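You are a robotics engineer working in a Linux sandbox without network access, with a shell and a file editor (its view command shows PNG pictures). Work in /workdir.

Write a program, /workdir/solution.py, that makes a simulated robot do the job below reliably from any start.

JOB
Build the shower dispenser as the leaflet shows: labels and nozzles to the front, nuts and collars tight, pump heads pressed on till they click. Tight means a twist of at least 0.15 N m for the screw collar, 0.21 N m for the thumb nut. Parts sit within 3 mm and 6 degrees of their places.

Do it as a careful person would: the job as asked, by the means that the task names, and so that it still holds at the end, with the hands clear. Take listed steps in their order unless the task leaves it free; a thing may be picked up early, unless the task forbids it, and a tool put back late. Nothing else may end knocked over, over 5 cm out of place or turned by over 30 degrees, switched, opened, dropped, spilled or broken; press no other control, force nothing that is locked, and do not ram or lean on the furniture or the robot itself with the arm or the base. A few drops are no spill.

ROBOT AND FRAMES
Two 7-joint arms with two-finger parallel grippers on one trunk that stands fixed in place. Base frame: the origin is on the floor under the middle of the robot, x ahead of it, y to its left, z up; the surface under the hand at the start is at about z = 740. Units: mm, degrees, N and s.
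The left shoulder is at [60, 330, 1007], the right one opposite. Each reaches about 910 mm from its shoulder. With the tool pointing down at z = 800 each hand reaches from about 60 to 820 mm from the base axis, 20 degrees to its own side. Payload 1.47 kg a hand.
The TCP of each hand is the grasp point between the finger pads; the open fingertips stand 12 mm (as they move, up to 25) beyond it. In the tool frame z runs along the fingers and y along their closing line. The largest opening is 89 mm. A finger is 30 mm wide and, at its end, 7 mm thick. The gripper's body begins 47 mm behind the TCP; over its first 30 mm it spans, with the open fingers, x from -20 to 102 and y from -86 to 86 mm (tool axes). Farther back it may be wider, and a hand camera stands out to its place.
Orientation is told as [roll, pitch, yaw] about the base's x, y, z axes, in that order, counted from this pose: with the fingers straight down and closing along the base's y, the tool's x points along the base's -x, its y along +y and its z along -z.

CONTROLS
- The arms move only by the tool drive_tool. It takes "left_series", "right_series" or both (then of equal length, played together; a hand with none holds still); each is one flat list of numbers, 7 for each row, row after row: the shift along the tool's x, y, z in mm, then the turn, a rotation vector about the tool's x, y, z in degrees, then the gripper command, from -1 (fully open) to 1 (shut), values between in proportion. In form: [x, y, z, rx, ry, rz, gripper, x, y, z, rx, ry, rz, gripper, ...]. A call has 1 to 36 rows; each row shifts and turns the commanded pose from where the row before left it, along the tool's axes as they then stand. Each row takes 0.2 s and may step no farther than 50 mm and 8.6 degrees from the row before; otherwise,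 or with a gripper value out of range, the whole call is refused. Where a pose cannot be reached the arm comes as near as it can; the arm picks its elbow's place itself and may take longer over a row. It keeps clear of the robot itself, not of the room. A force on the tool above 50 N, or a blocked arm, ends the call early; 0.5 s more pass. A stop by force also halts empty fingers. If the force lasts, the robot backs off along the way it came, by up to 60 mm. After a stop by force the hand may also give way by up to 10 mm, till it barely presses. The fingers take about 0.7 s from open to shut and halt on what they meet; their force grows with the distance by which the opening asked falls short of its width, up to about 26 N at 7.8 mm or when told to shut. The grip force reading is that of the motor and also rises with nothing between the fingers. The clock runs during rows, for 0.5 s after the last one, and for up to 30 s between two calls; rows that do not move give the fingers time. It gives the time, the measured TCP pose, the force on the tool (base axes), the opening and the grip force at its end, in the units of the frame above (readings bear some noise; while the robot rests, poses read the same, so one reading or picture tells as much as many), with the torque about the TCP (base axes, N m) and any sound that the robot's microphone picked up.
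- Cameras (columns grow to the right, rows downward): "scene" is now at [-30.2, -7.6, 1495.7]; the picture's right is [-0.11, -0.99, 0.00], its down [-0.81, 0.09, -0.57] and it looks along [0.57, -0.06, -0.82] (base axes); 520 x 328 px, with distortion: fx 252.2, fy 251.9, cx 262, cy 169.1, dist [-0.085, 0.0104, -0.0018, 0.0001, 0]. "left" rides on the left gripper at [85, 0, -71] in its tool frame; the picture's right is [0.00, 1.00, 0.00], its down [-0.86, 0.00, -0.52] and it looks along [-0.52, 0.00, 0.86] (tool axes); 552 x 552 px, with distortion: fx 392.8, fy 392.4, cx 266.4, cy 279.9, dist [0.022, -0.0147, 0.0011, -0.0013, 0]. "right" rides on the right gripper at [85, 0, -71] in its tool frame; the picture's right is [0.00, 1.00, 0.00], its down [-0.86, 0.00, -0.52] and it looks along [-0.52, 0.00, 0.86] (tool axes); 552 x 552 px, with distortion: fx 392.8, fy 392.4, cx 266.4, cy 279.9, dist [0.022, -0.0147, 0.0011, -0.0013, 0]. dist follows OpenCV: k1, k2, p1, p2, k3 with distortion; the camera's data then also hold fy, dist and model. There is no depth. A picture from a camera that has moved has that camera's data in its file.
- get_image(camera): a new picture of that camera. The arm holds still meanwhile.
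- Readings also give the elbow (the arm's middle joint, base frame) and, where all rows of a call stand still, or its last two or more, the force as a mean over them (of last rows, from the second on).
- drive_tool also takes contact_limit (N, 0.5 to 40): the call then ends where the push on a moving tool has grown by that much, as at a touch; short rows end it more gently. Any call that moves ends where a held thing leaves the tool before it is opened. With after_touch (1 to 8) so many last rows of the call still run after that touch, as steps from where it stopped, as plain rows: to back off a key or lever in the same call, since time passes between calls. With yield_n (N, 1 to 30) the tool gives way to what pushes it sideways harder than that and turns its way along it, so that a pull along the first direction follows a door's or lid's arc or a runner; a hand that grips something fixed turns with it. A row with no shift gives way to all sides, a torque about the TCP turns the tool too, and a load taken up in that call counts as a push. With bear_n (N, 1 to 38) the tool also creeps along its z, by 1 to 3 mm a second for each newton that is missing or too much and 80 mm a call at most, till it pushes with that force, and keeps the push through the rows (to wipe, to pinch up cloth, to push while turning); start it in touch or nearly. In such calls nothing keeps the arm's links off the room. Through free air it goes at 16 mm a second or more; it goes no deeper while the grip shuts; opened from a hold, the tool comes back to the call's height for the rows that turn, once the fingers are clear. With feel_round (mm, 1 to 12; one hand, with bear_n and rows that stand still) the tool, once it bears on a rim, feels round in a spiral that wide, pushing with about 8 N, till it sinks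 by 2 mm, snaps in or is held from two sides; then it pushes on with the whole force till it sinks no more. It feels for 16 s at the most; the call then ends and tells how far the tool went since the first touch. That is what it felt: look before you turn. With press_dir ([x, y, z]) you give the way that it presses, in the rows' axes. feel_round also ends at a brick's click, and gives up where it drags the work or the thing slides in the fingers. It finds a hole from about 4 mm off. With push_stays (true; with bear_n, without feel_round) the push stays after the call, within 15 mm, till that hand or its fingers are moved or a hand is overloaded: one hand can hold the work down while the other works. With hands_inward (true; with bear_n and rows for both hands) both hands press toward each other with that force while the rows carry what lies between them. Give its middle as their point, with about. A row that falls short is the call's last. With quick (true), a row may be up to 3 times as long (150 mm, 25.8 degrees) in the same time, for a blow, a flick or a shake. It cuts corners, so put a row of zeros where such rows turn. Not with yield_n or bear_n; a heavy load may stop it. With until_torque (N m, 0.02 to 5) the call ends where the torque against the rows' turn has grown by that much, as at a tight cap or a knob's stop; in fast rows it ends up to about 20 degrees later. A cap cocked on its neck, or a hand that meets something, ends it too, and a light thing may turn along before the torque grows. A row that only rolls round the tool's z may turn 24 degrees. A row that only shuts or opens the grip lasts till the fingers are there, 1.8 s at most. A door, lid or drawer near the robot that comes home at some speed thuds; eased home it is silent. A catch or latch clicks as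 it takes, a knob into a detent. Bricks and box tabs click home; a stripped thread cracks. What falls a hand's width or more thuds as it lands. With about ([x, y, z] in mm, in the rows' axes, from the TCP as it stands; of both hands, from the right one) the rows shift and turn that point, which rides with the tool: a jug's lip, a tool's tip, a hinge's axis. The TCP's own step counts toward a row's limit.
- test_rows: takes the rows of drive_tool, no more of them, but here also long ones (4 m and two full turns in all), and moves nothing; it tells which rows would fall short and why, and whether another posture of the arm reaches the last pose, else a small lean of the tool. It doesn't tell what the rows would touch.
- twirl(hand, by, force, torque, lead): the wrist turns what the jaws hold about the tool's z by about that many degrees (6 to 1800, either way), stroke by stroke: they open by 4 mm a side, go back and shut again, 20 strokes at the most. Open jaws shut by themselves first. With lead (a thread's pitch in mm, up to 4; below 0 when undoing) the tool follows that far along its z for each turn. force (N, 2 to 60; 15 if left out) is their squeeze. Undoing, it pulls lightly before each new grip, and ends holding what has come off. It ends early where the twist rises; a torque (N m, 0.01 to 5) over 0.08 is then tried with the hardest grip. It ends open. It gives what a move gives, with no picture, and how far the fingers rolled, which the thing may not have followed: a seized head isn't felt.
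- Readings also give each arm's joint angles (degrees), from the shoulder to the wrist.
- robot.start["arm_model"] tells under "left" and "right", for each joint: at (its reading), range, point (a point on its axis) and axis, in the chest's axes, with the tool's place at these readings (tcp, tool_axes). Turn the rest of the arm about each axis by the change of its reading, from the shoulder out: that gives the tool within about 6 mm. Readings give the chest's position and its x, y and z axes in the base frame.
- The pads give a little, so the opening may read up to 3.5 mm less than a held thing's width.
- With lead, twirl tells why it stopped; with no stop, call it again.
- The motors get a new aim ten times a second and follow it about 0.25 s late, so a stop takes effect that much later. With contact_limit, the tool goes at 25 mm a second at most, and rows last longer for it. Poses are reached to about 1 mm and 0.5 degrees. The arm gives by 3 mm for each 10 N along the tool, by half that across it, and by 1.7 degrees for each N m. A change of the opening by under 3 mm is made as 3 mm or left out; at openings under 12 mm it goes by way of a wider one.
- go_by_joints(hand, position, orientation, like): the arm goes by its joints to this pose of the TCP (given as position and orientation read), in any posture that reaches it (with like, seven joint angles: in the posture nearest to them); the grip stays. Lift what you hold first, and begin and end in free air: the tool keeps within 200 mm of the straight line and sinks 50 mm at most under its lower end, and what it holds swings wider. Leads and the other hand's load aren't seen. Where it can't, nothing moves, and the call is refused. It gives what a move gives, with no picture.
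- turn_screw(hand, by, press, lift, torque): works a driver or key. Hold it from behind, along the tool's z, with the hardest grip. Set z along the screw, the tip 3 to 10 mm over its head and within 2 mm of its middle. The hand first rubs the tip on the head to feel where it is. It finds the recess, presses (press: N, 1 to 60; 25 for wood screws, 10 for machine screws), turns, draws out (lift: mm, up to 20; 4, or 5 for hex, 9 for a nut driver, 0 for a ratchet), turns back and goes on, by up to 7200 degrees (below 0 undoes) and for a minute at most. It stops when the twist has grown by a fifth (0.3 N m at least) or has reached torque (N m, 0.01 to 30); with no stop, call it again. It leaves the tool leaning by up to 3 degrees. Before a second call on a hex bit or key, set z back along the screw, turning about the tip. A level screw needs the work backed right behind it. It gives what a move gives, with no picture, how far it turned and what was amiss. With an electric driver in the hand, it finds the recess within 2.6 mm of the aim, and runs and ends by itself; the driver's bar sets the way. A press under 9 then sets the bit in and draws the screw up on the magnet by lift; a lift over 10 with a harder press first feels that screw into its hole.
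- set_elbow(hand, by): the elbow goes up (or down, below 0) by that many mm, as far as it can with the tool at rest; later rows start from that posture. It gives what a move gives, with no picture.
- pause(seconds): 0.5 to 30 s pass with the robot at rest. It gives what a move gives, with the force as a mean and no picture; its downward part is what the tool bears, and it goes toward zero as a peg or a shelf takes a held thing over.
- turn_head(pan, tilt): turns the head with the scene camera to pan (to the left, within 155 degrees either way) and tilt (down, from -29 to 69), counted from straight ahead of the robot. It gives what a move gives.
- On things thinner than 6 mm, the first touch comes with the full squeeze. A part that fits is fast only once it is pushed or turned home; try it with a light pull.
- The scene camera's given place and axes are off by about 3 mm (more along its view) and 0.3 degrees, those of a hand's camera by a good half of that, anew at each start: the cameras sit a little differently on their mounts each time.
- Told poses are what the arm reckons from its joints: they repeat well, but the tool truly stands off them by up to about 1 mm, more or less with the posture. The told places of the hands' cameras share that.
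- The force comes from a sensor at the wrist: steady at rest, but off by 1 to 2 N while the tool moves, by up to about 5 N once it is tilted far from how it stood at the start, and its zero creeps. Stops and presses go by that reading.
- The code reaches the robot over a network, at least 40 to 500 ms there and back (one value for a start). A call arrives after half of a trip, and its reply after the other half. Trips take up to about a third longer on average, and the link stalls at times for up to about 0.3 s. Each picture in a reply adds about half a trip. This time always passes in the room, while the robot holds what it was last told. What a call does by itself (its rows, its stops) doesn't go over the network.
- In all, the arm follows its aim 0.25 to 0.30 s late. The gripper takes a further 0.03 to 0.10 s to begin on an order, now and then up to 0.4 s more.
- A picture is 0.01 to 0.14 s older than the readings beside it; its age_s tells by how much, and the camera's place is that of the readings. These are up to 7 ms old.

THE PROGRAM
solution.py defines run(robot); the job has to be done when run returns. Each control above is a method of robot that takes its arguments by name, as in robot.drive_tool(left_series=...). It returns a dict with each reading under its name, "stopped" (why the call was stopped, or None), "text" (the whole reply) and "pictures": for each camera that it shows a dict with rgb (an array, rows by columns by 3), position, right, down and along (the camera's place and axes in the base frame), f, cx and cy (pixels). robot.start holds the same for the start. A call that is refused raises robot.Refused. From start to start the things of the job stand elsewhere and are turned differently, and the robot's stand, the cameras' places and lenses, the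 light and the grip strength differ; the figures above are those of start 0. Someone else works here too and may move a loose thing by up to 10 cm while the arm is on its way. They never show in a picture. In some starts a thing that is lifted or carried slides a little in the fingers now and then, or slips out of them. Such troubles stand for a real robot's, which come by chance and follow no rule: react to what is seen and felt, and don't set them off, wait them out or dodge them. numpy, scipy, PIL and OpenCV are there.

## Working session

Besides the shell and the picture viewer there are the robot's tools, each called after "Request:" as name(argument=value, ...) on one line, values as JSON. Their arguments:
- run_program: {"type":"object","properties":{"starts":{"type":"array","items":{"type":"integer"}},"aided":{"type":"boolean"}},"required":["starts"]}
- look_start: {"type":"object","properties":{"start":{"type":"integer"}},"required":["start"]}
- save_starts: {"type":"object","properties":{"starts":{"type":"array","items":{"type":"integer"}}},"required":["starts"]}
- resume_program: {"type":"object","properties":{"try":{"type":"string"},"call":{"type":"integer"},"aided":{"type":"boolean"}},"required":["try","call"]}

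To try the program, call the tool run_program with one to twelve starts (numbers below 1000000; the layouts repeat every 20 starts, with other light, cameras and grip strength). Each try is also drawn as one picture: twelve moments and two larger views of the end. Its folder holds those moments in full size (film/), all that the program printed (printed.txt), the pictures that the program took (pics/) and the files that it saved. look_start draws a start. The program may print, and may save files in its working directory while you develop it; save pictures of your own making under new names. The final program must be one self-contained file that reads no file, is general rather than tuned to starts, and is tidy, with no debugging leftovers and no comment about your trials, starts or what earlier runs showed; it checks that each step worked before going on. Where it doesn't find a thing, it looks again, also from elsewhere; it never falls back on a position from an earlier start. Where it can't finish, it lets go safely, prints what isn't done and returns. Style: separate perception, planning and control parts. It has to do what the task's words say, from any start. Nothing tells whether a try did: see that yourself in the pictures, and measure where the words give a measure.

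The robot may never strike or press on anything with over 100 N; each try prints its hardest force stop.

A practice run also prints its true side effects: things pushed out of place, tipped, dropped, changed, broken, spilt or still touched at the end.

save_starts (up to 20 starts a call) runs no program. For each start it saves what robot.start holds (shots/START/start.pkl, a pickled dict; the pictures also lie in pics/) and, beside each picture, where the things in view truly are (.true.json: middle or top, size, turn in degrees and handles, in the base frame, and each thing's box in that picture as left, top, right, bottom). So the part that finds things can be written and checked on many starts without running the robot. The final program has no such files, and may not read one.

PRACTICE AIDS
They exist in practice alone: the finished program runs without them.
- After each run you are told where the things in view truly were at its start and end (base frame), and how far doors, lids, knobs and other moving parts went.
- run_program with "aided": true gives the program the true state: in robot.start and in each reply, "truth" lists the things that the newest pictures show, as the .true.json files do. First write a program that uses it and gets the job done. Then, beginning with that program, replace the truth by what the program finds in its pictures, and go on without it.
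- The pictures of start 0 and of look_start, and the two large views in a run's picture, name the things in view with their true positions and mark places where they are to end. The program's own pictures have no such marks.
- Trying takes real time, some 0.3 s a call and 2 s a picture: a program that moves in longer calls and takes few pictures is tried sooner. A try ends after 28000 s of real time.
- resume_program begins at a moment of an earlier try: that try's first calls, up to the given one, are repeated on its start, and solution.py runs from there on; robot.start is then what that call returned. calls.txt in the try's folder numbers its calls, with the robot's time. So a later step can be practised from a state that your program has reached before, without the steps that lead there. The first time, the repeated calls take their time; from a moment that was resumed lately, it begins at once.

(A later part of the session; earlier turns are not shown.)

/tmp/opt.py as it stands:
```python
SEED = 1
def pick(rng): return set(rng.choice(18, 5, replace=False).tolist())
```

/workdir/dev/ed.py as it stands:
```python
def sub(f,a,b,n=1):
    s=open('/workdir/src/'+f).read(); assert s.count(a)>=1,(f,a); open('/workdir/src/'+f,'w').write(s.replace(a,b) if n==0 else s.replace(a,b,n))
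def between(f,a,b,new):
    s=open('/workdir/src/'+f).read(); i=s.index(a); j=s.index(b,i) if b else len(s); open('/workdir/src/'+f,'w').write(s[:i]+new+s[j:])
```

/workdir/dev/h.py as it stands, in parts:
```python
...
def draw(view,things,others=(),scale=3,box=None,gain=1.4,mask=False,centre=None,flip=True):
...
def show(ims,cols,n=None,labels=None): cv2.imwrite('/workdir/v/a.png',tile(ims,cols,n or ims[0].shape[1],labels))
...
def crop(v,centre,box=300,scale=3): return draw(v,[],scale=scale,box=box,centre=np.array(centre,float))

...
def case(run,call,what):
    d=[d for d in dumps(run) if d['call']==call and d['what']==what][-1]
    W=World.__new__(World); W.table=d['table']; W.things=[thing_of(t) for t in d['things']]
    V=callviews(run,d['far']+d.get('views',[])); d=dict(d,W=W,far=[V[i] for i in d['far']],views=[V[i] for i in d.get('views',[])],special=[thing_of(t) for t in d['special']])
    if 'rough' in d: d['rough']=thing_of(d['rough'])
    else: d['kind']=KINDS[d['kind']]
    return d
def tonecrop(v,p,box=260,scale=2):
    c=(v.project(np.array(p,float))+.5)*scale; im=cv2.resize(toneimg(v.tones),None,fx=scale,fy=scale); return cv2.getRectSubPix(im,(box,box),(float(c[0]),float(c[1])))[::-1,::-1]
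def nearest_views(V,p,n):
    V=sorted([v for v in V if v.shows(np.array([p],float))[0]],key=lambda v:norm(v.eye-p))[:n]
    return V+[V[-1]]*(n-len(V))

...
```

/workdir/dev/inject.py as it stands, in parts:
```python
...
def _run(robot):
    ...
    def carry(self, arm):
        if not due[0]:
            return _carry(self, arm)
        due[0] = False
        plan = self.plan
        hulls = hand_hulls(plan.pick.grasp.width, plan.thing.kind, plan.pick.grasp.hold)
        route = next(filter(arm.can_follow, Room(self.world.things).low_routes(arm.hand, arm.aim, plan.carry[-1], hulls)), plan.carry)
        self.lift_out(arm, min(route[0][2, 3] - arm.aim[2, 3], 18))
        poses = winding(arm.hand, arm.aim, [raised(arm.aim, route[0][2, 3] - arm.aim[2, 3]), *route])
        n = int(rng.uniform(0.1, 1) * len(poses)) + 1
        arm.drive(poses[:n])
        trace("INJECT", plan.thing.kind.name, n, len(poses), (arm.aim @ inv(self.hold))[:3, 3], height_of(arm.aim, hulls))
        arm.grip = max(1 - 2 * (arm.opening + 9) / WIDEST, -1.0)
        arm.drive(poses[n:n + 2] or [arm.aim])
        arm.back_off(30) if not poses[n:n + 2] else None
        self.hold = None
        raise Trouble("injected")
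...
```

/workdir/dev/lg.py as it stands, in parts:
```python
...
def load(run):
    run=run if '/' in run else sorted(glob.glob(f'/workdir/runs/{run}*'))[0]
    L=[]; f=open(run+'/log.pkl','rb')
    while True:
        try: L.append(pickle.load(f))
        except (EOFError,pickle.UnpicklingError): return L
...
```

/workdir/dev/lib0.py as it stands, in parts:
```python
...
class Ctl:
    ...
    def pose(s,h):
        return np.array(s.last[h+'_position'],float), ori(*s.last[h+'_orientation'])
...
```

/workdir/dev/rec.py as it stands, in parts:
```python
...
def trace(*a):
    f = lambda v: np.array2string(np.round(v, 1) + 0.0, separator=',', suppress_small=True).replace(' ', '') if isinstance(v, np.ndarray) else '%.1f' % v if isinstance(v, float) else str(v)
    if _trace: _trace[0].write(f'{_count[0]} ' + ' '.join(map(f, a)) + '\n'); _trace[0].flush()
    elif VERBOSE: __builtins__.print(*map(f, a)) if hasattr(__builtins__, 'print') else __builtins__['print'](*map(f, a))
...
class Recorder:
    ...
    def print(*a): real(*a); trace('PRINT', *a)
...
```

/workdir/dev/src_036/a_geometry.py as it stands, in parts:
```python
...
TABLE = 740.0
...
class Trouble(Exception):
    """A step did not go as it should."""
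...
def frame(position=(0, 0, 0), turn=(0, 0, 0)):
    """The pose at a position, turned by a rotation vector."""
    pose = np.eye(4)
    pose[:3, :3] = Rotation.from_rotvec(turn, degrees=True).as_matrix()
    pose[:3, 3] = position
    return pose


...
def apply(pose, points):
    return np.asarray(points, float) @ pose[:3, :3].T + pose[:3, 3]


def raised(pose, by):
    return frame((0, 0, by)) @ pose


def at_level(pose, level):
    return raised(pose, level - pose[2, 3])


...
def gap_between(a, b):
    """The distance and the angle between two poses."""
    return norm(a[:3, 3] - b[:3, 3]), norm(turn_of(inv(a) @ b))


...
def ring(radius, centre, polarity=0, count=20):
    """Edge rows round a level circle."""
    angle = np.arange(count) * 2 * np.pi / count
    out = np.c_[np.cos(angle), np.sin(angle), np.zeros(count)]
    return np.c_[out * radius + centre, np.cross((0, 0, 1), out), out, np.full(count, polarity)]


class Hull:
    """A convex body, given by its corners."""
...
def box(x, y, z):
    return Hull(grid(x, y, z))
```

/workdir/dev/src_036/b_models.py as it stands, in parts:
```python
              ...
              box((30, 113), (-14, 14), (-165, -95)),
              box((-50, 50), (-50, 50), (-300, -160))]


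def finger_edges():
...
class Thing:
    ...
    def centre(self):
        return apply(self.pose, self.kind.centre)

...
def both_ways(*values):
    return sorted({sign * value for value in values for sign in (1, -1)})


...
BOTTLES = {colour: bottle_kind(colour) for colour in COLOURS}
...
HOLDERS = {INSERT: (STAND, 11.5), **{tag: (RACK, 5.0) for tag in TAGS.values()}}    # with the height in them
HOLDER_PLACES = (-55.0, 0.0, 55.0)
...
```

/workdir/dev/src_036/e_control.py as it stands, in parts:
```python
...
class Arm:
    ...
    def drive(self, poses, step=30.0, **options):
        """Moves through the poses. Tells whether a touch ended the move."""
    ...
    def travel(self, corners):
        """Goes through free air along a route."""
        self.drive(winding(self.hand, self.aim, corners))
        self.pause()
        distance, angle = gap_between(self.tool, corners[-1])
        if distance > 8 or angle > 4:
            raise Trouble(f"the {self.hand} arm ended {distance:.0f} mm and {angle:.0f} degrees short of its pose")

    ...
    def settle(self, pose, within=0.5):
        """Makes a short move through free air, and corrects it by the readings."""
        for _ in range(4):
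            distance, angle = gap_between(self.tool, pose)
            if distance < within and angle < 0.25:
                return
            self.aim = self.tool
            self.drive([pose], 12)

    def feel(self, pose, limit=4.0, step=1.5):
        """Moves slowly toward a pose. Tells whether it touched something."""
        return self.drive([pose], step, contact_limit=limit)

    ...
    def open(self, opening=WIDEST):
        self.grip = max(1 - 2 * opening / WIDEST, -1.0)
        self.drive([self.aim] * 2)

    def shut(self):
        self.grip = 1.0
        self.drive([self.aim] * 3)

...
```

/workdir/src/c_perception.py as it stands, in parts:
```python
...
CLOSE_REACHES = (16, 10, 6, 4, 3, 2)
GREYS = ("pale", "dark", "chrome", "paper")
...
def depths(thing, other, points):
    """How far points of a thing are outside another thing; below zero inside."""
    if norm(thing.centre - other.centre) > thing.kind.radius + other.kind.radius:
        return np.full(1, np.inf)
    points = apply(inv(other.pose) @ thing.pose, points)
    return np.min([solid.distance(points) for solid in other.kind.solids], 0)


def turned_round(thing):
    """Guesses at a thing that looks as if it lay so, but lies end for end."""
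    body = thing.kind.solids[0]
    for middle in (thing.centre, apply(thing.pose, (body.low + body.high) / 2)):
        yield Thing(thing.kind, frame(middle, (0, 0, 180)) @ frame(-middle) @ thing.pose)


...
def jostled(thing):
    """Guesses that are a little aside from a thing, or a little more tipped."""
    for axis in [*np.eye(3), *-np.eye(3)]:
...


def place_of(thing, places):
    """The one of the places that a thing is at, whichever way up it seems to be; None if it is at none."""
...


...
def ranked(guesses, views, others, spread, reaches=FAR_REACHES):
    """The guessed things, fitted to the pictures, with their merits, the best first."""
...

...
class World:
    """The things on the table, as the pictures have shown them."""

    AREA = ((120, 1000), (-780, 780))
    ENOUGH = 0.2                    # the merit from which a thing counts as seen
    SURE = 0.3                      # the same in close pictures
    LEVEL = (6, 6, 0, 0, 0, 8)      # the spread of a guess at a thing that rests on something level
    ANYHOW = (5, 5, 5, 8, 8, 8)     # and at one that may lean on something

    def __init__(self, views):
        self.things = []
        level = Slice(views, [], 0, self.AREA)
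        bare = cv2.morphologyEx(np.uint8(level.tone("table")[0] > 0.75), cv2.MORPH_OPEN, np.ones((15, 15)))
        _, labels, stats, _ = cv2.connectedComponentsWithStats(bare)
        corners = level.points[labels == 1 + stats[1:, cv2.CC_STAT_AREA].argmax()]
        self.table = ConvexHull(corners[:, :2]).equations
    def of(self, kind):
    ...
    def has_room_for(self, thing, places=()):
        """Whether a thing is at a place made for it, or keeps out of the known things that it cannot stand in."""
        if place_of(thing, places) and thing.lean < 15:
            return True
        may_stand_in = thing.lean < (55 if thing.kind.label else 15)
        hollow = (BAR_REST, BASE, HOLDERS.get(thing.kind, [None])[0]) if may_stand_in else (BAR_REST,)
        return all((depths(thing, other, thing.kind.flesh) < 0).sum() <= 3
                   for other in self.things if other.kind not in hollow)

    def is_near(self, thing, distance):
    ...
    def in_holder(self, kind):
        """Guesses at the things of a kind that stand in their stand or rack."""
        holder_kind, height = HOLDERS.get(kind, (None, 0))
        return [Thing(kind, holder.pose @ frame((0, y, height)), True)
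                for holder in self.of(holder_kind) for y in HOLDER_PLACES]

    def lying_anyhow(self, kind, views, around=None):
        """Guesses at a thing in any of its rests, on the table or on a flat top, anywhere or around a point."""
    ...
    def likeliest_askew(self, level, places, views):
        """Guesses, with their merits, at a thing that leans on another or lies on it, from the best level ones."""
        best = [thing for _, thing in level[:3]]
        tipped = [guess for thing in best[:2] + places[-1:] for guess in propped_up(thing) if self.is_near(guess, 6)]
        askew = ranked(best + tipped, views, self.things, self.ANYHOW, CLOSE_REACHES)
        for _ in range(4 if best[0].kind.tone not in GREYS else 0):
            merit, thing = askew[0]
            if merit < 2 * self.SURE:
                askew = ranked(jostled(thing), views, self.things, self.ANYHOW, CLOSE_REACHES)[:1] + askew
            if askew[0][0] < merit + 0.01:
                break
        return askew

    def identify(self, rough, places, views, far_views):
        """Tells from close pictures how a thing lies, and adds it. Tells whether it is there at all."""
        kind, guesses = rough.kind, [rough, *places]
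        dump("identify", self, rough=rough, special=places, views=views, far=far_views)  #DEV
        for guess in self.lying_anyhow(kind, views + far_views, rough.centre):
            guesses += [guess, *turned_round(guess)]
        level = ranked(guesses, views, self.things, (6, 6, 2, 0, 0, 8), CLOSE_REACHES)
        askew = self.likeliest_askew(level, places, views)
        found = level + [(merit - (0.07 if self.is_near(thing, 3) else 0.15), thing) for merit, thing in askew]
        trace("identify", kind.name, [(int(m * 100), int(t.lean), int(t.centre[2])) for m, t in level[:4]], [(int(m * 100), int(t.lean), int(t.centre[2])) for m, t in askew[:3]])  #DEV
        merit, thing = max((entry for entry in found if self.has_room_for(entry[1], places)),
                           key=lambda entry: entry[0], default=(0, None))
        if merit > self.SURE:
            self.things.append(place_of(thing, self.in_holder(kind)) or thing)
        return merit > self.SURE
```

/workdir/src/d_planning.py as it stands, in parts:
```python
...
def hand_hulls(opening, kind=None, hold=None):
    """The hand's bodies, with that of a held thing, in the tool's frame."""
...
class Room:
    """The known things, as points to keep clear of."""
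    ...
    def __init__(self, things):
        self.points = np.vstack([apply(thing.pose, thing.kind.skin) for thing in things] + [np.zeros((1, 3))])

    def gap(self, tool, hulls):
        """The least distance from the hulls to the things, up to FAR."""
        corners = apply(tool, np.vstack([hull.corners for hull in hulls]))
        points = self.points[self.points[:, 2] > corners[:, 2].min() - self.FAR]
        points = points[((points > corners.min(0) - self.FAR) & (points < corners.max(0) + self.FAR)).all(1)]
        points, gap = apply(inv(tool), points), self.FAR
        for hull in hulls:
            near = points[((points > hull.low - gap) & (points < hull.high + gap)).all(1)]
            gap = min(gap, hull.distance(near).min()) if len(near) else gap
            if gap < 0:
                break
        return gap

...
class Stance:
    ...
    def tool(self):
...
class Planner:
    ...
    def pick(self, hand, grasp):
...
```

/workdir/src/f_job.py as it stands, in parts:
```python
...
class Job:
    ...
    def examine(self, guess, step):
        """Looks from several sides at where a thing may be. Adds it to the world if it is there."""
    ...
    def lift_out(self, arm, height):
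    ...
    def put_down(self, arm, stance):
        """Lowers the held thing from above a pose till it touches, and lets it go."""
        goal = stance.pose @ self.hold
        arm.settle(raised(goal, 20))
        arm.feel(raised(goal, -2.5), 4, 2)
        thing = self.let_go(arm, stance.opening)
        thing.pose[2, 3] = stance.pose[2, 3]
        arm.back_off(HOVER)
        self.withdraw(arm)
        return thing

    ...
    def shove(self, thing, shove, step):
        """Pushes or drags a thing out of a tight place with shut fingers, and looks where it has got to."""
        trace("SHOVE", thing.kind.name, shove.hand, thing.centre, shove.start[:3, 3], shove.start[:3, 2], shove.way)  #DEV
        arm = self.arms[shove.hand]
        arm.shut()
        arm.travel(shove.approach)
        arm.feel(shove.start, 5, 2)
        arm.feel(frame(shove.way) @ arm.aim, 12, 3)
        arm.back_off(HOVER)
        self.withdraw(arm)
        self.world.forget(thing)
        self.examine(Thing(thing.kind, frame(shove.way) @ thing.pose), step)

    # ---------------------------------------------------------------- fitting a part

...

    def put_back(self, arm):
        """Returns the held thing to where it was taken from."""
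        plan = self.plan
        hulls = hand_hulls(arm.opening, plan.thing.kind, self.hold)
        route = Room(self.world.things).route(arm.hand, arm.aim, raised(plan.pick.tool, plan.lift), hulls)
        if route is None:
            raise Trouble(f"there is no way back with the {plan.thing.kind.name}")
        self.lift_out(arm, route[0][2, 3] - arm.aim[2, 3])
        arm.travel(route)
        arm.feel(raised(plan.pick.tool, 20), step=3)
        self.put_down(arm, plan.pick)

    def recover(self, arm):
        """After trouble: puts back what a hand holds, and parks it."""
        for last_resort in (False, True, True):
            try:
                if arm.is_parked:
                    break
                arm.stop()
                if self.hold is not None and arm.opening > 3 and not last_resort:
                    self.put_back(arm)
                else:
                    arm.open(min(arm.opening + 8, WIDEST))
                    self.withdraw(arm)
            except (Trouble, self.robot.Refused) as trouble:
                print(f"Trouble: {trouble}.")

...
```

View /workdir/v/a.png

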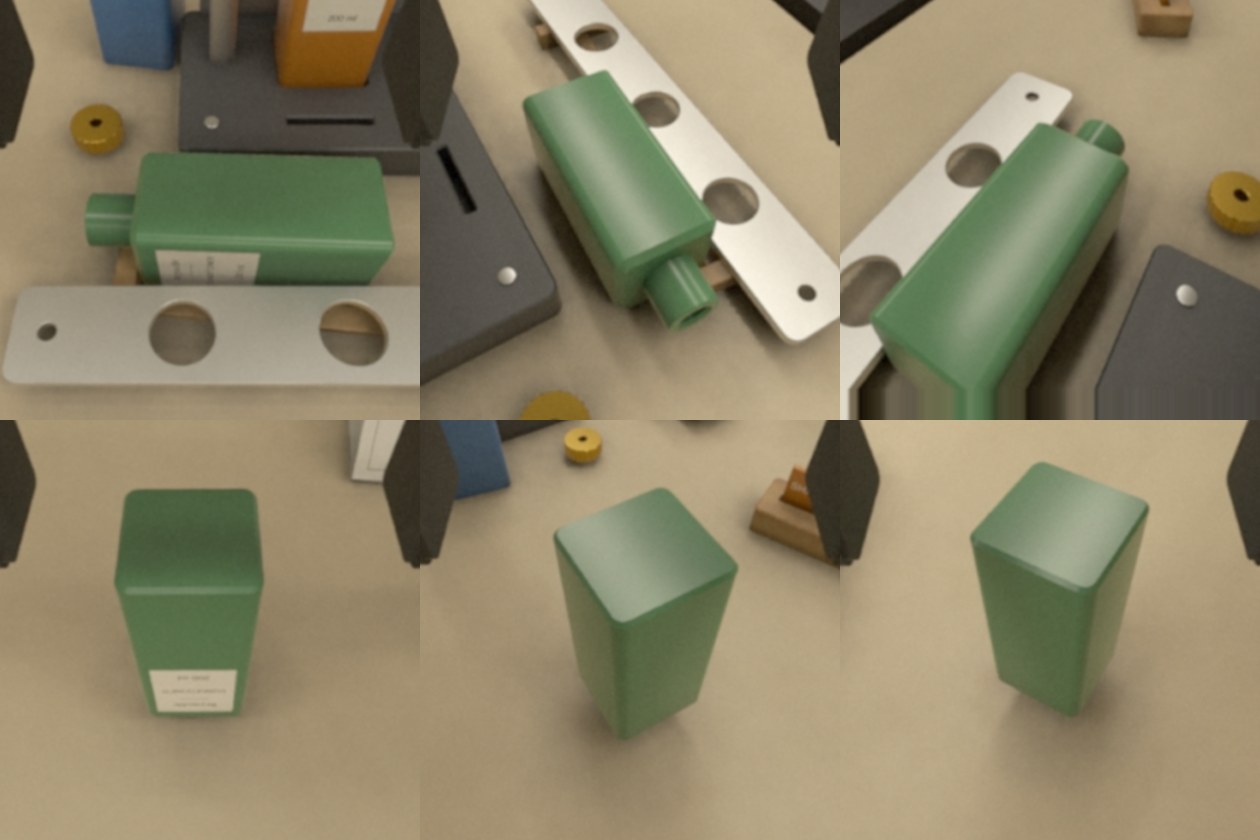

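```bash
cd /workdir; cat > /tmp/a.py <<'E'
exec(open('dev/h.py').read())
d=case('038_start12',369,'identify'); W=d['W']; r=d['rough']; kind=r.kind
print('rough',r.centre,r.pose[:3,2])
G=[r,*d['special']]
for g in W.lying_anyhow(kind,d['views']+d['far'],r.centre): G+=[g,*turned_round(g)]
L=ranked(G,d['views'],W.things,(6,6,2,0,0,8),CLOSE_REACHES)
for m,t in L[:5]: print(round(m,2),t.centre,t.pose[:3,2],W.has_room_for(t,d['special']),[(o.kind.name,(depths(t,o,kind.flesh)<0).sum()) for o in W.things if (depths(t,o,kind.flesh)<0).sum()])
print([(t.kind.name,t.centre.round()) for t in W.things if norm(t.centre-r.centre)<150])
ims=[draw(v,[L[k][1]],W.things,1.2,420,centre=r.centre) for k in (0,1) for v in d['views']]
show(ims,3)
E
python3 /tmp/a.py; sed -n 39,48p runs/038_start12/trace.txt | cut -c1-200
```

```text
rough [363.07 179.03 769.98] [0.11 0.99 0.  ]
0.78 [361.03 170.54 763.  ] [0.04 1.   0.  ] False [('rest of the bar', np.int64(38)), ('locking bar', np.int64(23))]
0.52 [360.26 147.3  763.  ] [-0.03 -1.    0.  ] True [('rest of the bar', np.int64(29)), ('locking bar', np.int64(1))]
0.28 [359.24 176.1  769.98] [0.04 1.   0.  ] False [('rest of the bar', np.int64(13)), ('locking bar', np.int64(6))]
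0.25 [360.95 165.83 763.  ] [-0.04 -1.    0.  ] True [('rest of the bar', np.int64(31)), ('locking bar', np.int64(2))]
0.11 [351.33 148.73 779.8 ] [ 0.33 -0.94  0.  ] True []
[('thumb nut', array([428., 239., 747.])), ('rest of the bar', array([327.,  94., 746.])), ('orange bottle', array([471., 118., 807.])), ('locking bar', array([315.,  97., 754.]))]
247 RELAY pump head right 4.0 [538.2,-78.9,749.2] 0.0 [357.,-172.,740.] 0.0
252 sight 0.21 0.21 156 [-3.6,-0.5,0.9,0.,0.,-19.6]
252 PRINT Trouble: the pump head is no longer where it was.
311 seek pump head 51.5 [565.6,-22.2,749.2] 0.0
335 identify pump head [(51, 0, 749), (46, 0, 749), (26, 179, 749), (25, 0, 749)] [(46, 0, 749), (44, 0, 749), (25, 164, 753)]
335 survey 23 []
335 label [np.float64(-0.0006842847998498325), None, None, np.float64(1.0)]
336 SHOVE green bottle left [363.1,134.,770.] [363.1,44.,765.6] [0.,0.,-1.] [0.,45.,0.]
369 identify green bottle [(77, 89, 763), (51, 89, 763), (28, 89, 769), (25, 89, 763)] [(77, 90, 763), (77, 90, 763), (77, 90, 763)]
369 label [np.float64(0.5098293004588266), np.float64(0.9384858738971382), None, None]
```

```bash
cd /workdir; cp -r src dev/src_038; cat > /tmp/e.py <<'E'
exec(open('dev/ed.py').read())
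# occupied holder places
sub('c_perception.py','''        """Guesses at the things of a kind that stand in their stand or rack."""
        holder_kind, height = HOLDERS.get(kind, (None, 0))
        return [Thing(kind, holder.pose @ frame((0, y, height)), True)
                for holder in self.of(holder_kind) for y in HOLDER_PLACES]
''','''        """Guesses at further things of a kind that stand in their stand or rack."""
        holder_kind, height = HOLDERS.get(kind, (None, 0))
        guesses = [Thing(kind, holder.pose @ frame((0, y, height)), True)
                   for holder in self.of(holder_kind) for y in HOLDER_PLACES]
        return [guess for guess in guesses if not place_of(guess, self.things)]
''')
sub('c_perception.py','''        """Whether a thing is at a place made for it, or keeps out of the known things that it cannot stand in."""
''','''        """Whether a thing is at a place made for it, or keeps out of the known things that it cannot stand in."""
        if place_of(thing, self.of(thing.kind)):
            return False
''')
sub('c_perception.py','''        merit, thing = max((entry for entry in found if self.has_room_for(entry[1], places)),
                           key=lambda entry: entry[0], default=(0, None))
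''','''        beyond_doubt = 1 if kind.tone in GREYS else 2 * self.SURE    # then it has pushed its neighbours aside
        found = [entry for entry in found if entry[0] > beyond_doubt or self.has_room_for(entry[1], places)]
        merit, thing = max(found, key=lambda entry: entry[0], default=(0, None))
''')
sub('f_job.py','''        self.examine(Thing(thing.kind, frame(shove.way) @ thing.pose), step)
''','''        self.examine(Thing(thing.kind, frame(shove.way) @ thing.pose), step)
        self.in_doubt = True
''')
# wrist room
sub('b_models.py','''              box((-50, 50), (-50, 50), (-300, -160))]
''','''              box((-50, 50), (-50, 50), (-300, -160))]
WRIST_ROOM = Hull(np.vstack([ring(130, (0, 0, z), count=12)[:, :3] for z in (-305, -192)]))    # in any posture
''')
sub('d_planning.py','''for thing in things] + [np.zeros((1, 3))])

    def gap(self, tool, hulls):
        """The least distance from the hulls to the things, up to FAR."""
''','''for thing in things] + [np.zeros((1, 3))])
        self.tall = self.points[self.points[:, 2] > TABLE + 70][::4]

    def gap(self, tool, hulls):
        """The least distance from the hulls, and from the wrist of a nearly level tool, to the things, up to FAR."""
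''')
sub('d_planning.py','''        points, gap = apply(inv(tool), points), self.FAR
''','''        points, gap = apply(inv(tool), points), self.FAR
        if tool[2, 2] > -0.55:
            gap = WRIST_ROOM.distance(apply(inv(tool), self.tall)).min(initial=gap)
''')
# settle never presses
sub('e_control.py','''        """Makes a short move through free air, and corrects it by the readings."""
        for _ in range(4):
            distance, angle = gap_between(self.tool, pose)
            if distance < within and angle < 0.25:
                return
''','''        """Makes a short move through free air, and corrects it by the readings unless it meets something."""
        force = self.force
        for _ in range(4):
            distance, angle = gap_between(self.tool, pose)
            if (distance < within and angle < 0.25) or (self.force[2] > 6 and self.force[2] > force[2] + 5):
                return
''')
between('f_job.py','    def put_back(self, arm):','    def recover(self, arm):','''    def put_back(self, arm):
        """Returns the held thing to where it was taken from. It may hang lower in the fingers than it did."""
        plan, sunk = self.plan, inv(raised(arm.tool @ inv(self.hold), -30)) @ arm.tool
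        hulls = hand_hulls(arm.opening, plan.thing.kind, self.hold) + hand_hulls(0, plan.thing.kind, sunk)[-1:]
        route = Room(self.world.things).route(arm.hand, arm.aim, raised(plan.pick.tool, plan.lift + 30), hulls)
        if route is None:
            raise Trouble(f"there is no way back with the {plan.thing.kind.name}")
        self.lift_out(arm, route[0][2, 3] - arm.aim[2, 3])
        arm.travel(route)
        self.put_down(arm, plan.pick)

''')
sub('f_job.py','''        goal = stance.pose @ self.hold
        arm.settle(raised(goal, 20))
        arm.feel(raised(goal, -2.5), 4, 2)
''','''        goal = stance.pose @ self.hold
        arm.settle(at_level(goal, arm.aim[2, 3]))
        arm.feel(raised(goal, -2.5), 4, 2)
''')
E
python3 /tmp/e.py; cat dev/ed.py; grep -n "put_back" -A14 src/f_job.py | sed -n 1,20p
```

```text
def sub(f,a,b,n=1):
    s=open('/workdir/src/'+f).read(); assert s.count(a)>=1,(f,a); open('/workdir/src/'+f,'w').write(s.replace(a,b) if n==0 else s.replace(a,b,n))
def between(f,a,b,new):
    s=open('/workdir/src/'+f).read(); i=s.index(a); j=s.index(b,i) if b else len(s); open('/workdir/src/'+f,'w').write(s[:i]+new+s[j:])
434:    def put_back(self, arm):
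435-        """Returns the held thing to where it was taken from. It may hang lower in the fingers than it did."""
436-        plan, sunk = self.plan, inv(raised(arm.tool @ inv(self.hold), -30)) @ arm.tool
437-        hulls = hand_hulls(arm.opening, plan.thing.kind, self.hold) + hand_hulls(0, plan.thing.kind, sunk)[-1:]
438-        route = Room(self.world.things).route(arm.hand, arm.aim, raised(plan.pick.tool, plan.lift + 30), hulls)
439-        if route is None:
440-            raise Trouble(f"there is no way back with the {plan.thing.kind.name}")
441-        self.lift_out(arm, route[0][2, 3] - arm.aim[2, 3])
442-        arm.travel(route)
443-        self.put_down(arm, plan.pick)
444-
445-    def recover(self, arm):
446-        """After trouble: puts back what a hand holds, and parks it."""
447-        for last_resort in (False, True, True):
448-            try:
--
453:                    self.put_back(arm)
454-                else:
455-                    arm.open(min(arm.opening + 8, WIDEST))
456-                    self.withdraw(arm)
```

```bash
cd /workdir; grep -n "INJECT\|seek\|identify\|RELAY\|PRINT\|STEP\|PLAN" runs/038_start5/trace.txt | tail -32 | cut -c1-200; cat > /tmp/a.py <<'E'
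exec(open('dev/h.py').read())
d=case('038_start5',1070,'seek'); W=d['W']; kind=d['kind']; V=d['far']
f=open('runs/038_start5/log.pkl','rb'); i=-1; T={}
while i<1070:
    n,kw,r=pickle.load(f); i+=1
    if i>1012 and isinstance(r,dict):
        for t in r.get('truth',[]):
            if t['name']=='pump insert': T[tuple(t['centre'])]=t
for t in T.values(): print(t)
places=W.in_holder(kind)
G=ranked(places+W.lying_anyhow(kind,V),V,W.things,World.LEVEL)
for m,g in G[:8]: print(round(m,2),g.centre,round(g.lean),W.has_room_for(g,places))
p=[t['centre'] for t in T.values() if t['tilt']>20][0]
N=nearest_views(V,np.array(p),3)
show([crop(v,p,400,2) for v in N]+[tonecrop(v,p,400,2) for v in N],3)
E
python3 /tmp/a.py
```

```text
223:1460 identify pump insert [(53, 0, 815), (53, 0, 815), (13, 84, 748), (9, 84, 748)] [(55, 0, 815), (55, 0, 815), (15, 86, 749)]
227:1461 PLAN insert of the green bottle right 3.1 [554.9,-353.9,815.5] 0.0 tilt 0.0
230:1473 PRINT Trouble: the pump insert is no longer where it was.
231:1533 seek pump insert 143.1 [554.5,-354.,815.5] 0.0
232:1557 identify pump insert [(50, 0, 815), (50, 0, 815), (13, 84, 748), (10, 84, 748)] [(51, 0, 815), (51, 0, 815), (12, 86, 749)]
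237:1558 PLAN insert of the green bottle right 2.7 [554.9,-353.9,815.5] 0.0 tilt -15.0
252:1600 STEP insert of the green bottle True
253:1601 PLAN insert of the blue bottle right 0.2 [554.9,-353.9,815.5] 0.0 tilt 0.0
255:1606 PRINT Trouble: the pump insert is no longer where it was.
256:1665 seek pump insert 80.2 [467.2,-230.,748.6] 84.5
257:1689 identify pump insert [(68, 84, 748), (68, 84, 748), (14, 84, 748), (14, 84, 748)] [(69, 84, 748), (69, 84, 748), (68, 84, 748)]
259:1690 PLAN insert of the blue bottle right 14.7 [466.8,-229.7,748.6] 84.5 tilt -30.0
265:1719 INJECT pump insert 53 57 [539.4,-25.9,888.1] 147.8
267:1720 PRINT Trouble: injected.
268:1779 seek pump insert 32.2 [426.4,-35.6,748.6] 84.5
269:1803 identify pump insert [(21, 84, 748), (20, 84, 748), (13, 84, 753), (9, 84, 753)] [(28, 79, 754), (27, 79, 754), (11, 90, 760)]
270:1803 seek pump insert 19.0 [572.5,-16.9,932.] 0.0
271:1827 identify pump insert [(28, 84, 756), (28, 84, 748), (20, 84, 764), (17, 84, 748)] [(32, 83, 757), (32, 84, 756), (31, 84, 756)]
272:1827 seek pump insert 9.3 [581.2,68.3,860.1] 84.5
273:1851 identify pump insert [(8, 84, 860), (8, 84, 860), (7, 84, 860), (6, 84, 860)] [(9, 84, 860), (9, 94, 865), (9, 84, 860)]
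275:1921 seek pump insert 11.0 [592.3,-33.2,860.1] 84.5
276:1945 identify pump insert [(14, 84, 852), (6, 84, 860), (5, 84, 860), (4, 84, 860)] [(20, 87, 854), (20, 89, 855), (20, 87, 854)]
277:1945 seek pump insert 8.2 [582.7,35.1,860.1] 84.5
278:1969 identify pump insert [(9, 84, 860), (9, 84, 860), (7, 84, 860), (6, 84, 765)] [(10, 92, 864), (10, 89, 866), (10, 89, 862)]
279:1969 seek pump insert 7.5 [581.7,102.3,860.1] 84.5
280:1993 identify pump insert [(8, 84, 855), (7, 84, 860), (5, 84, 860), (5, 84, 860)] [(9, 86, 856), (9, 86, 856), (8, 128, 881)]
282:1993 PRINT Trouble: no pump insert is to be found.
284:2117 seek pump insert 8.1 [591.5,161.,860.1] 84.5
285:2141 identify pump insert [(7, 84, 860), (7, 84, 860), (6, 84, 860), (3, 84, 860)] [(12, 143, 904), (9, 124, 890), (8, 79, 859)]
287:2141 PRINT Trouble: no pump insert is to be found.
288:2141 STEP insert of the blue bottle False
289:2141 PRINT undone ['insert of the blue bottle', 'collar of the orange bottle', 'collar of the green bottle', 'collar of the blue bottle']
{'name': 'pump insert', 'centre': [571.0, 118.0, 838.0], 'size': [23.0, 23.0, 128.0], 'yaw': -105.0, 'tilt': 0, 'foot_top_z': [774.0, 902.0]}
{'name': 'pump insert', 'centre': [467.0, -230.0, 749.0], 'size': [23.0, 23.0, 128.0], 'yaw': -133.0, 'tilt': 85, 'foot_top_z': [727.0, 770.0]}
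{'name': 'pump insert', 'centre': [554.0, -354.0, 815.0], 'size': [23.0, 23.0, 128.0], 'yaw': -88.0, 'tilt': 0, 'foot_top_z': [751.0, 879.0]}
0.81 [ 467.09 -230.05  748.62] 84 True
0.33 [ 481.44 -246.29  748.62] 84 True
0.2 [ 436.14 -197.17  748.62] 84 True
0.14 [584.76 127.21 860.12] 84 False
0.13 [ 520.02 -353.75  852.62] 84 False
0.11 [591.06 -31.93 860.12] 84 True
0.09 [580.44   1.76 860.12] 84 True
0.07 [ 577.76 -359.96  852.62] 84 False
```

View /workdir/v/a.png

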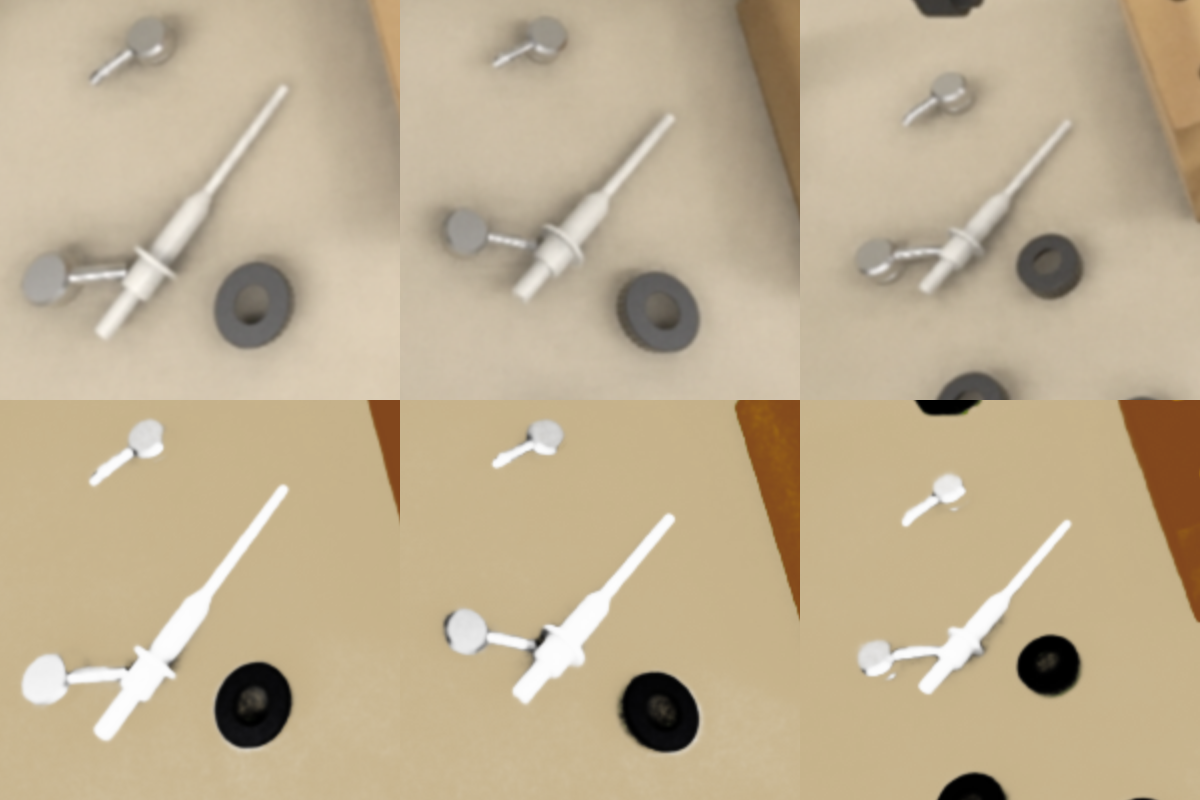

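```bash
cd /workdir; cat > /tmp/a.py <<'E'
exec(open('dev/h.py').read())
VERBOSE=True
d=case('038_start5',1803,'identify'); W=d['W']; r=d['rough']; kind=r.kind; V=d['views']
G=[r,*d['special']]
for g in W.lying_anyhow(kind,V+d['far'],r.centre): G+=[g,*turned_round(g)]
L=ranked(G,V,W.things,(6,6,2,0,0,8),CLOSE_REACHES)
for m,t in L[:5]: print(round(m,2),t.centre,t.pose[:3,2])
A=W.likeliest_askew(L,d['special'],V)
for m,t in A[:3]: print(round(m,2),t.centre,t.pose[:3,2])
t=A[0][1]
for s in (-22,-11,11,22):
    B=ranked([Thing(kind,t.pose@frame((0,0,s)))],V,W.things,W.ANYHOW,CLOSE_REACHES); print(s,round(B[0][0],2),B[0][1].centre,B[0][1].pose[:3,2])
show([draw(v,[t],W.things,1.2,420,centre=r.centre) for v in V],3)
E
python3 /tmp/a.py
```

```text
0.22 [427.96 -35.14 748.62] [0.99 0.06 0.1 ]
0.2 [429.06 -34.86 748.62] [0.99 0.07 0.1 ]
0.14 [487.68 -26.06 753.1 ] [-0.98 -0.17  0.1 ]
0.1 [424.05 -35.36 753.56] [-0.99 -0.12  0.1 ]
0.09 [503.06 -31.06 770.62] [-1.   -0.02  0.1 ]
0.29 [429.71 -34.98 754.55] [0.98 0.06 0.19]
0.28 [429.43 -35.   754.47] [0.98 0.06 0.19]
0.12 [486.97 -28.38 760.68] [-0.99 -0.15 -0.02]
-22 0.18 [410.17 -36.05 757.27] [0.97 0.06 0.23]
-11 0.25 [423.41 -35.17 755.58] [0.97 0.06 0.24]
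11 0.69 [444.47 -34.11 756.6 ] [0.98 0.06 0.19]
22 0.49 [448.73 -33.86 758.67] [0.98 0.06 0.19]
```

View /workdir/v/a.png

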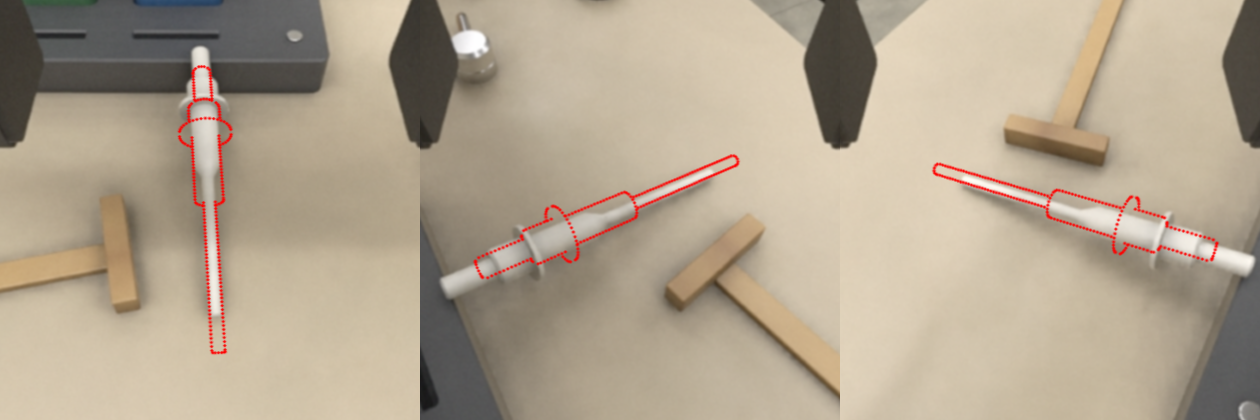

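```bash
cd /workdir; nproc; cat > /tmp/a.py <<'E'
exec(open('dev/h.py').read())
from multiprocessing import Pool
def work(a):
    run,c=a
    d=case(run,c,'identify'); W=d['W']; r=d['rough']; kind=r.kind; V=d['views']
    G=[r,*d['special']]
    for g in W.lying_anyhow(kind,V+d['far'],r.centre): G+=[g,*turned_round(g)]
    L=ranked(G,V,W.things,(6,6,2,0,0,8),CLOSE_REACHES)
    A=W.likeliest_askew(L,d['special'],V); a0=A[0]
    for _ in range(4):
        m,t=A[0]
        if m<0.6: A=ranked(jostled(t),V,W.things,W.ANYHOW,CLOSE_REACHES)[:1]+A
        if A[0][0]<m+0.01: break
    b=max(A,key=lambda e:e[0])
    return f"{run} {c} {kind.name} level {L[0][0]:.2f} askew {a0[0]:.2f} jostled {b[0]:.2f} {b[1].centre.round()} lean {b[1].lean:.0f} room {W.has_room_for(b[1],d['special'])} near {W.is_near(b[1],3)}"
jobs=[]
for run in sorted(glob.glob('runs/038_*')):
    run=run[5:]
    for l in open(f'runs/{run}/trace.txt'):
        if ' identify ' in l and ('insert' in l or 'collar' in l or 'head' in l or 'bar' in l):
            best=max(int(x.split(',')[0]) for x in l.split('(')[1:])
            if best<45: jobs.append((run,int(l.split()[0])))
print(len(jobs))
with Pool(4) as p:
    for s in p.imap(work,jobs): print(s,flush=True)
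E
time OMP_NUM_THREADS=1 python3 /tmp/a.py
```

```text
2
19
038_start16 756 pump insert level 0.08 askew 0.12 jostled 0.13 [ 640. -184.  905.] lean 143 room True near True
038_start16 780 pump insert level 0.19 askew 0.28 jostled 0.34 [640. -95. 863.] lean 82 room True near True
038_start16 874 pump insert level 0.17 askew 0.27 jostled 0.27 [ 607. -110.  849.] lean 88 room False near True
038_start16 997 pump insert level 0.06 askew 0.10 jostled 0.17 [ 648. -161.  920.] lean 10 room True near False
038_start16 1021 pump insert level 0.19 askew 0.29 jostled 0.33 [ 641. -105.  864.] lean 82 room True near True
038_start16 1045 pump insert level 0.08 askew 0.10 jostled 0.10 [ 612. -126.  863.] lean 82 room False near True
038_start16 1139 pump insert level 0.08 askew 0.11 jostled 0.11 [635. -63. 903.] lean 141 room False near True
038_start16 1219 pump insert level 0.03 askew 0.04 jostled 0.05 [324. 463. 741.] lean 90 room True near False
038_start16 1243 pump insert level 0.07 askew 0.08 jostled 0.27 [639. -71. 866.] lean 102 room False near True
038_start16 1269 pump insert level 0.05 askew 0.06 jostled 0.08 [ 326. -612.  750.] lean 86 room True near False
038_start5 1803 pump insert level 0.22 askew 0.29 jostled 0.69 [444. -34. 755.] lean 79 room True near True
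038_start5 1827 pump insert level 0.29 askew 0.32 jostled 0.62 [447. -34. 755.] lean 80 room True near True
038_start5 1851 pump insert level 0.09 askew 0.10 jostled 0.10 [591. 153. 860.] lean 85 room False near True
038_start5 1945 pump insert level 0.14 askew 0.21 jostled 0.22 [558.  39. 851.] lean 90 room False near True
038_start5 1969 pump insert level 0.09 askew 0.10 jostled 0.11 [594. -56. 866.] lean 101 room False near True
038_start5 1993 pump insert level 0.09 askew 0.09 jostled 0.29 [588. 107. 852.] lean 91 room False near True
038_start5 2141 pump insert level 0.07 askew 0.13 jostled 0.17 [584.  95. 900.] lean 156 room False near True
038_start7 1430 pump head level 0.40 askew 0.33 jostled 0.38 [419.   4. 761.] lean 91 room True near False
038_start9 1568 pump head level 0.33 askew 0.36 jostled 0.36 [424. 100. 750.] lean 177 room True near True
real	2m26.787s
user	4m36.223s
sys	0m2.603s
```

```bash
cd /workdir; cat > /tmp/e.py <<'E'
exec(open('dev/ed.py').read())
between('c_perception.py','        for _ in range(4 if best[0].kind.tone not in GREYS else 0):','    def identify(','''        merit, thing = askew[0]
        for _ in range(4):
            better = ranked(jostled(thing), views, self.things, self.ANYHOW, CLOSE_REACHES) if merit < self.PLAIN else []
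            if not better or better[0][0] < merit + 0.01:
                break
            merit, thing = better[0]
        is_chance = thing.kind.tone in GREYS and merit < 0.8 * self.PLAIN    # a grey thing fits many grey edges
        return askew if is_chance else [(merit, thing), *askew]

''')
sub('c_perception.py','''    SURE = 0.3                      # the same in close pictures
''','''    SURE = 0.3                      # the same in close pictures
    PLAIN = 0.6                     # the merit of a thing in plain view
''')
sub('c_perception.py','else 2 * self.SURE    # then','else self.PLAIN    # then')
E
python3 /tmp/e.py; awk 'length>120{print FILENAME": "FNR": "length}' src/*.py | grep -v DEV; dev/build.sh final; awk 'length>120{print FNR": "$0}' solution.py
cat > /tmp/a.py <<'E'
exec(open('dev/h.py').read())
for run,c in (('038_start5',1803),('038_start12',369),('038_start16',780)):
    d=case(run,c,'identify'); W=d['W']; ok=W.identify(d['rough'],d['special'],d['views'],d['far']); print(run,ok,W.things[-1].centre,W.things[-1].lean)
E
OMP_NUM_THREADS=1 python3 /tmp/a.py
```

```text
src/b_models.py: 236: 123
src/c_perception.py: 272: 141
src/c_perception.py: 281: 223
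src/c_perception.py: 607: 121
src/c_perception.py: 623: 184
src/f_job.py: 156: 179
src/f_job.py: 250: 172
src/f_job.py: 261: 122
src/f_job.py: 334: 155
2158 solution.py
452:              + grasps(44.6, (-11.3, 0, 12.8), (4.4,), (90, 270), both_ways(0, 20, 40, 180), both_ways(0, 5, 9), 10, False))
1121:             better = ranked(jostled(thing), views, self.things, self.ANYHOW, CLOSE_REACHES) if merit < self.PLAIN else []
038_start5 True [444.47 -34.11 754.52] 79.13003723317136
038_start12 True [361.03 170.54 763.  ] 89.99999999999999
038_start16 False [622.67 -32.43 838.5 ] 1.9090959104164224e-06
```

```bash
cd /workdir; cat > /tmp/e.py <<'E'
exec(open('dev/ed.py').read())
sub('b_models.py','''(4.4,), (90, 270), both_ways(0, 20, 40, 180), both_ways(0, 5, 9), 10, False))''','''(4.4,), (90, 270), both_ways(0, 20, 40, 180), both_ways(0, 5, 9),
                      10, False))''')
sub('c_perception.py','''            better = ranked(jostled(thing), views, self.things, self.ANYHOW, CLOSE_REACHES) if merit < self.PLAIN else []
''','''            better = ranked(jostled(thing) if merit < self.PLAIN else [], views, self.things, self.ANYHOW, CLOSE_REACHES)
''')
sub('c_perception.py','''            better = ranked(jostled(thing) if merit < self.PLAIN else [], views, self.things, self.ANYHOW, CLOSE_REACHES)
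''','''            guesses = jostled(thing) if merit < self.PLAIN else []
            better = ranked(guesses, views, self.things, self.ANYHOW, CLOSE_REACHES)
''')
E
python3 /tmp/e.py
python3 - <<'E'
s=open('/workdir/dev/inject.py').read()
s=s.replace('''        due[0] = False
        plan = self.plan
''','''        due[0] = False
        plan = self.plan
        if plan.thing.kind in BOTTLES.values() and rng.random() < 0.4:
            arm.open(arm.opening + 10); arm.drive([raised(arm.aim, 26)]); arm.shut()
            trace("INJECT neck", arm.opening)
            raise Trouble("injected neck")
''')
open('/workdir/dev/inject.py','w').write(s)
E
printf 'SEED = 3\ndef pick(rng): return set(rng.choice(18, 5, replace=False).tolist())\n' > /tmp/opt.py; dev/build.sh "/tmp/opt.py dev/inject.py"
```

```text
2273 solution.py
```

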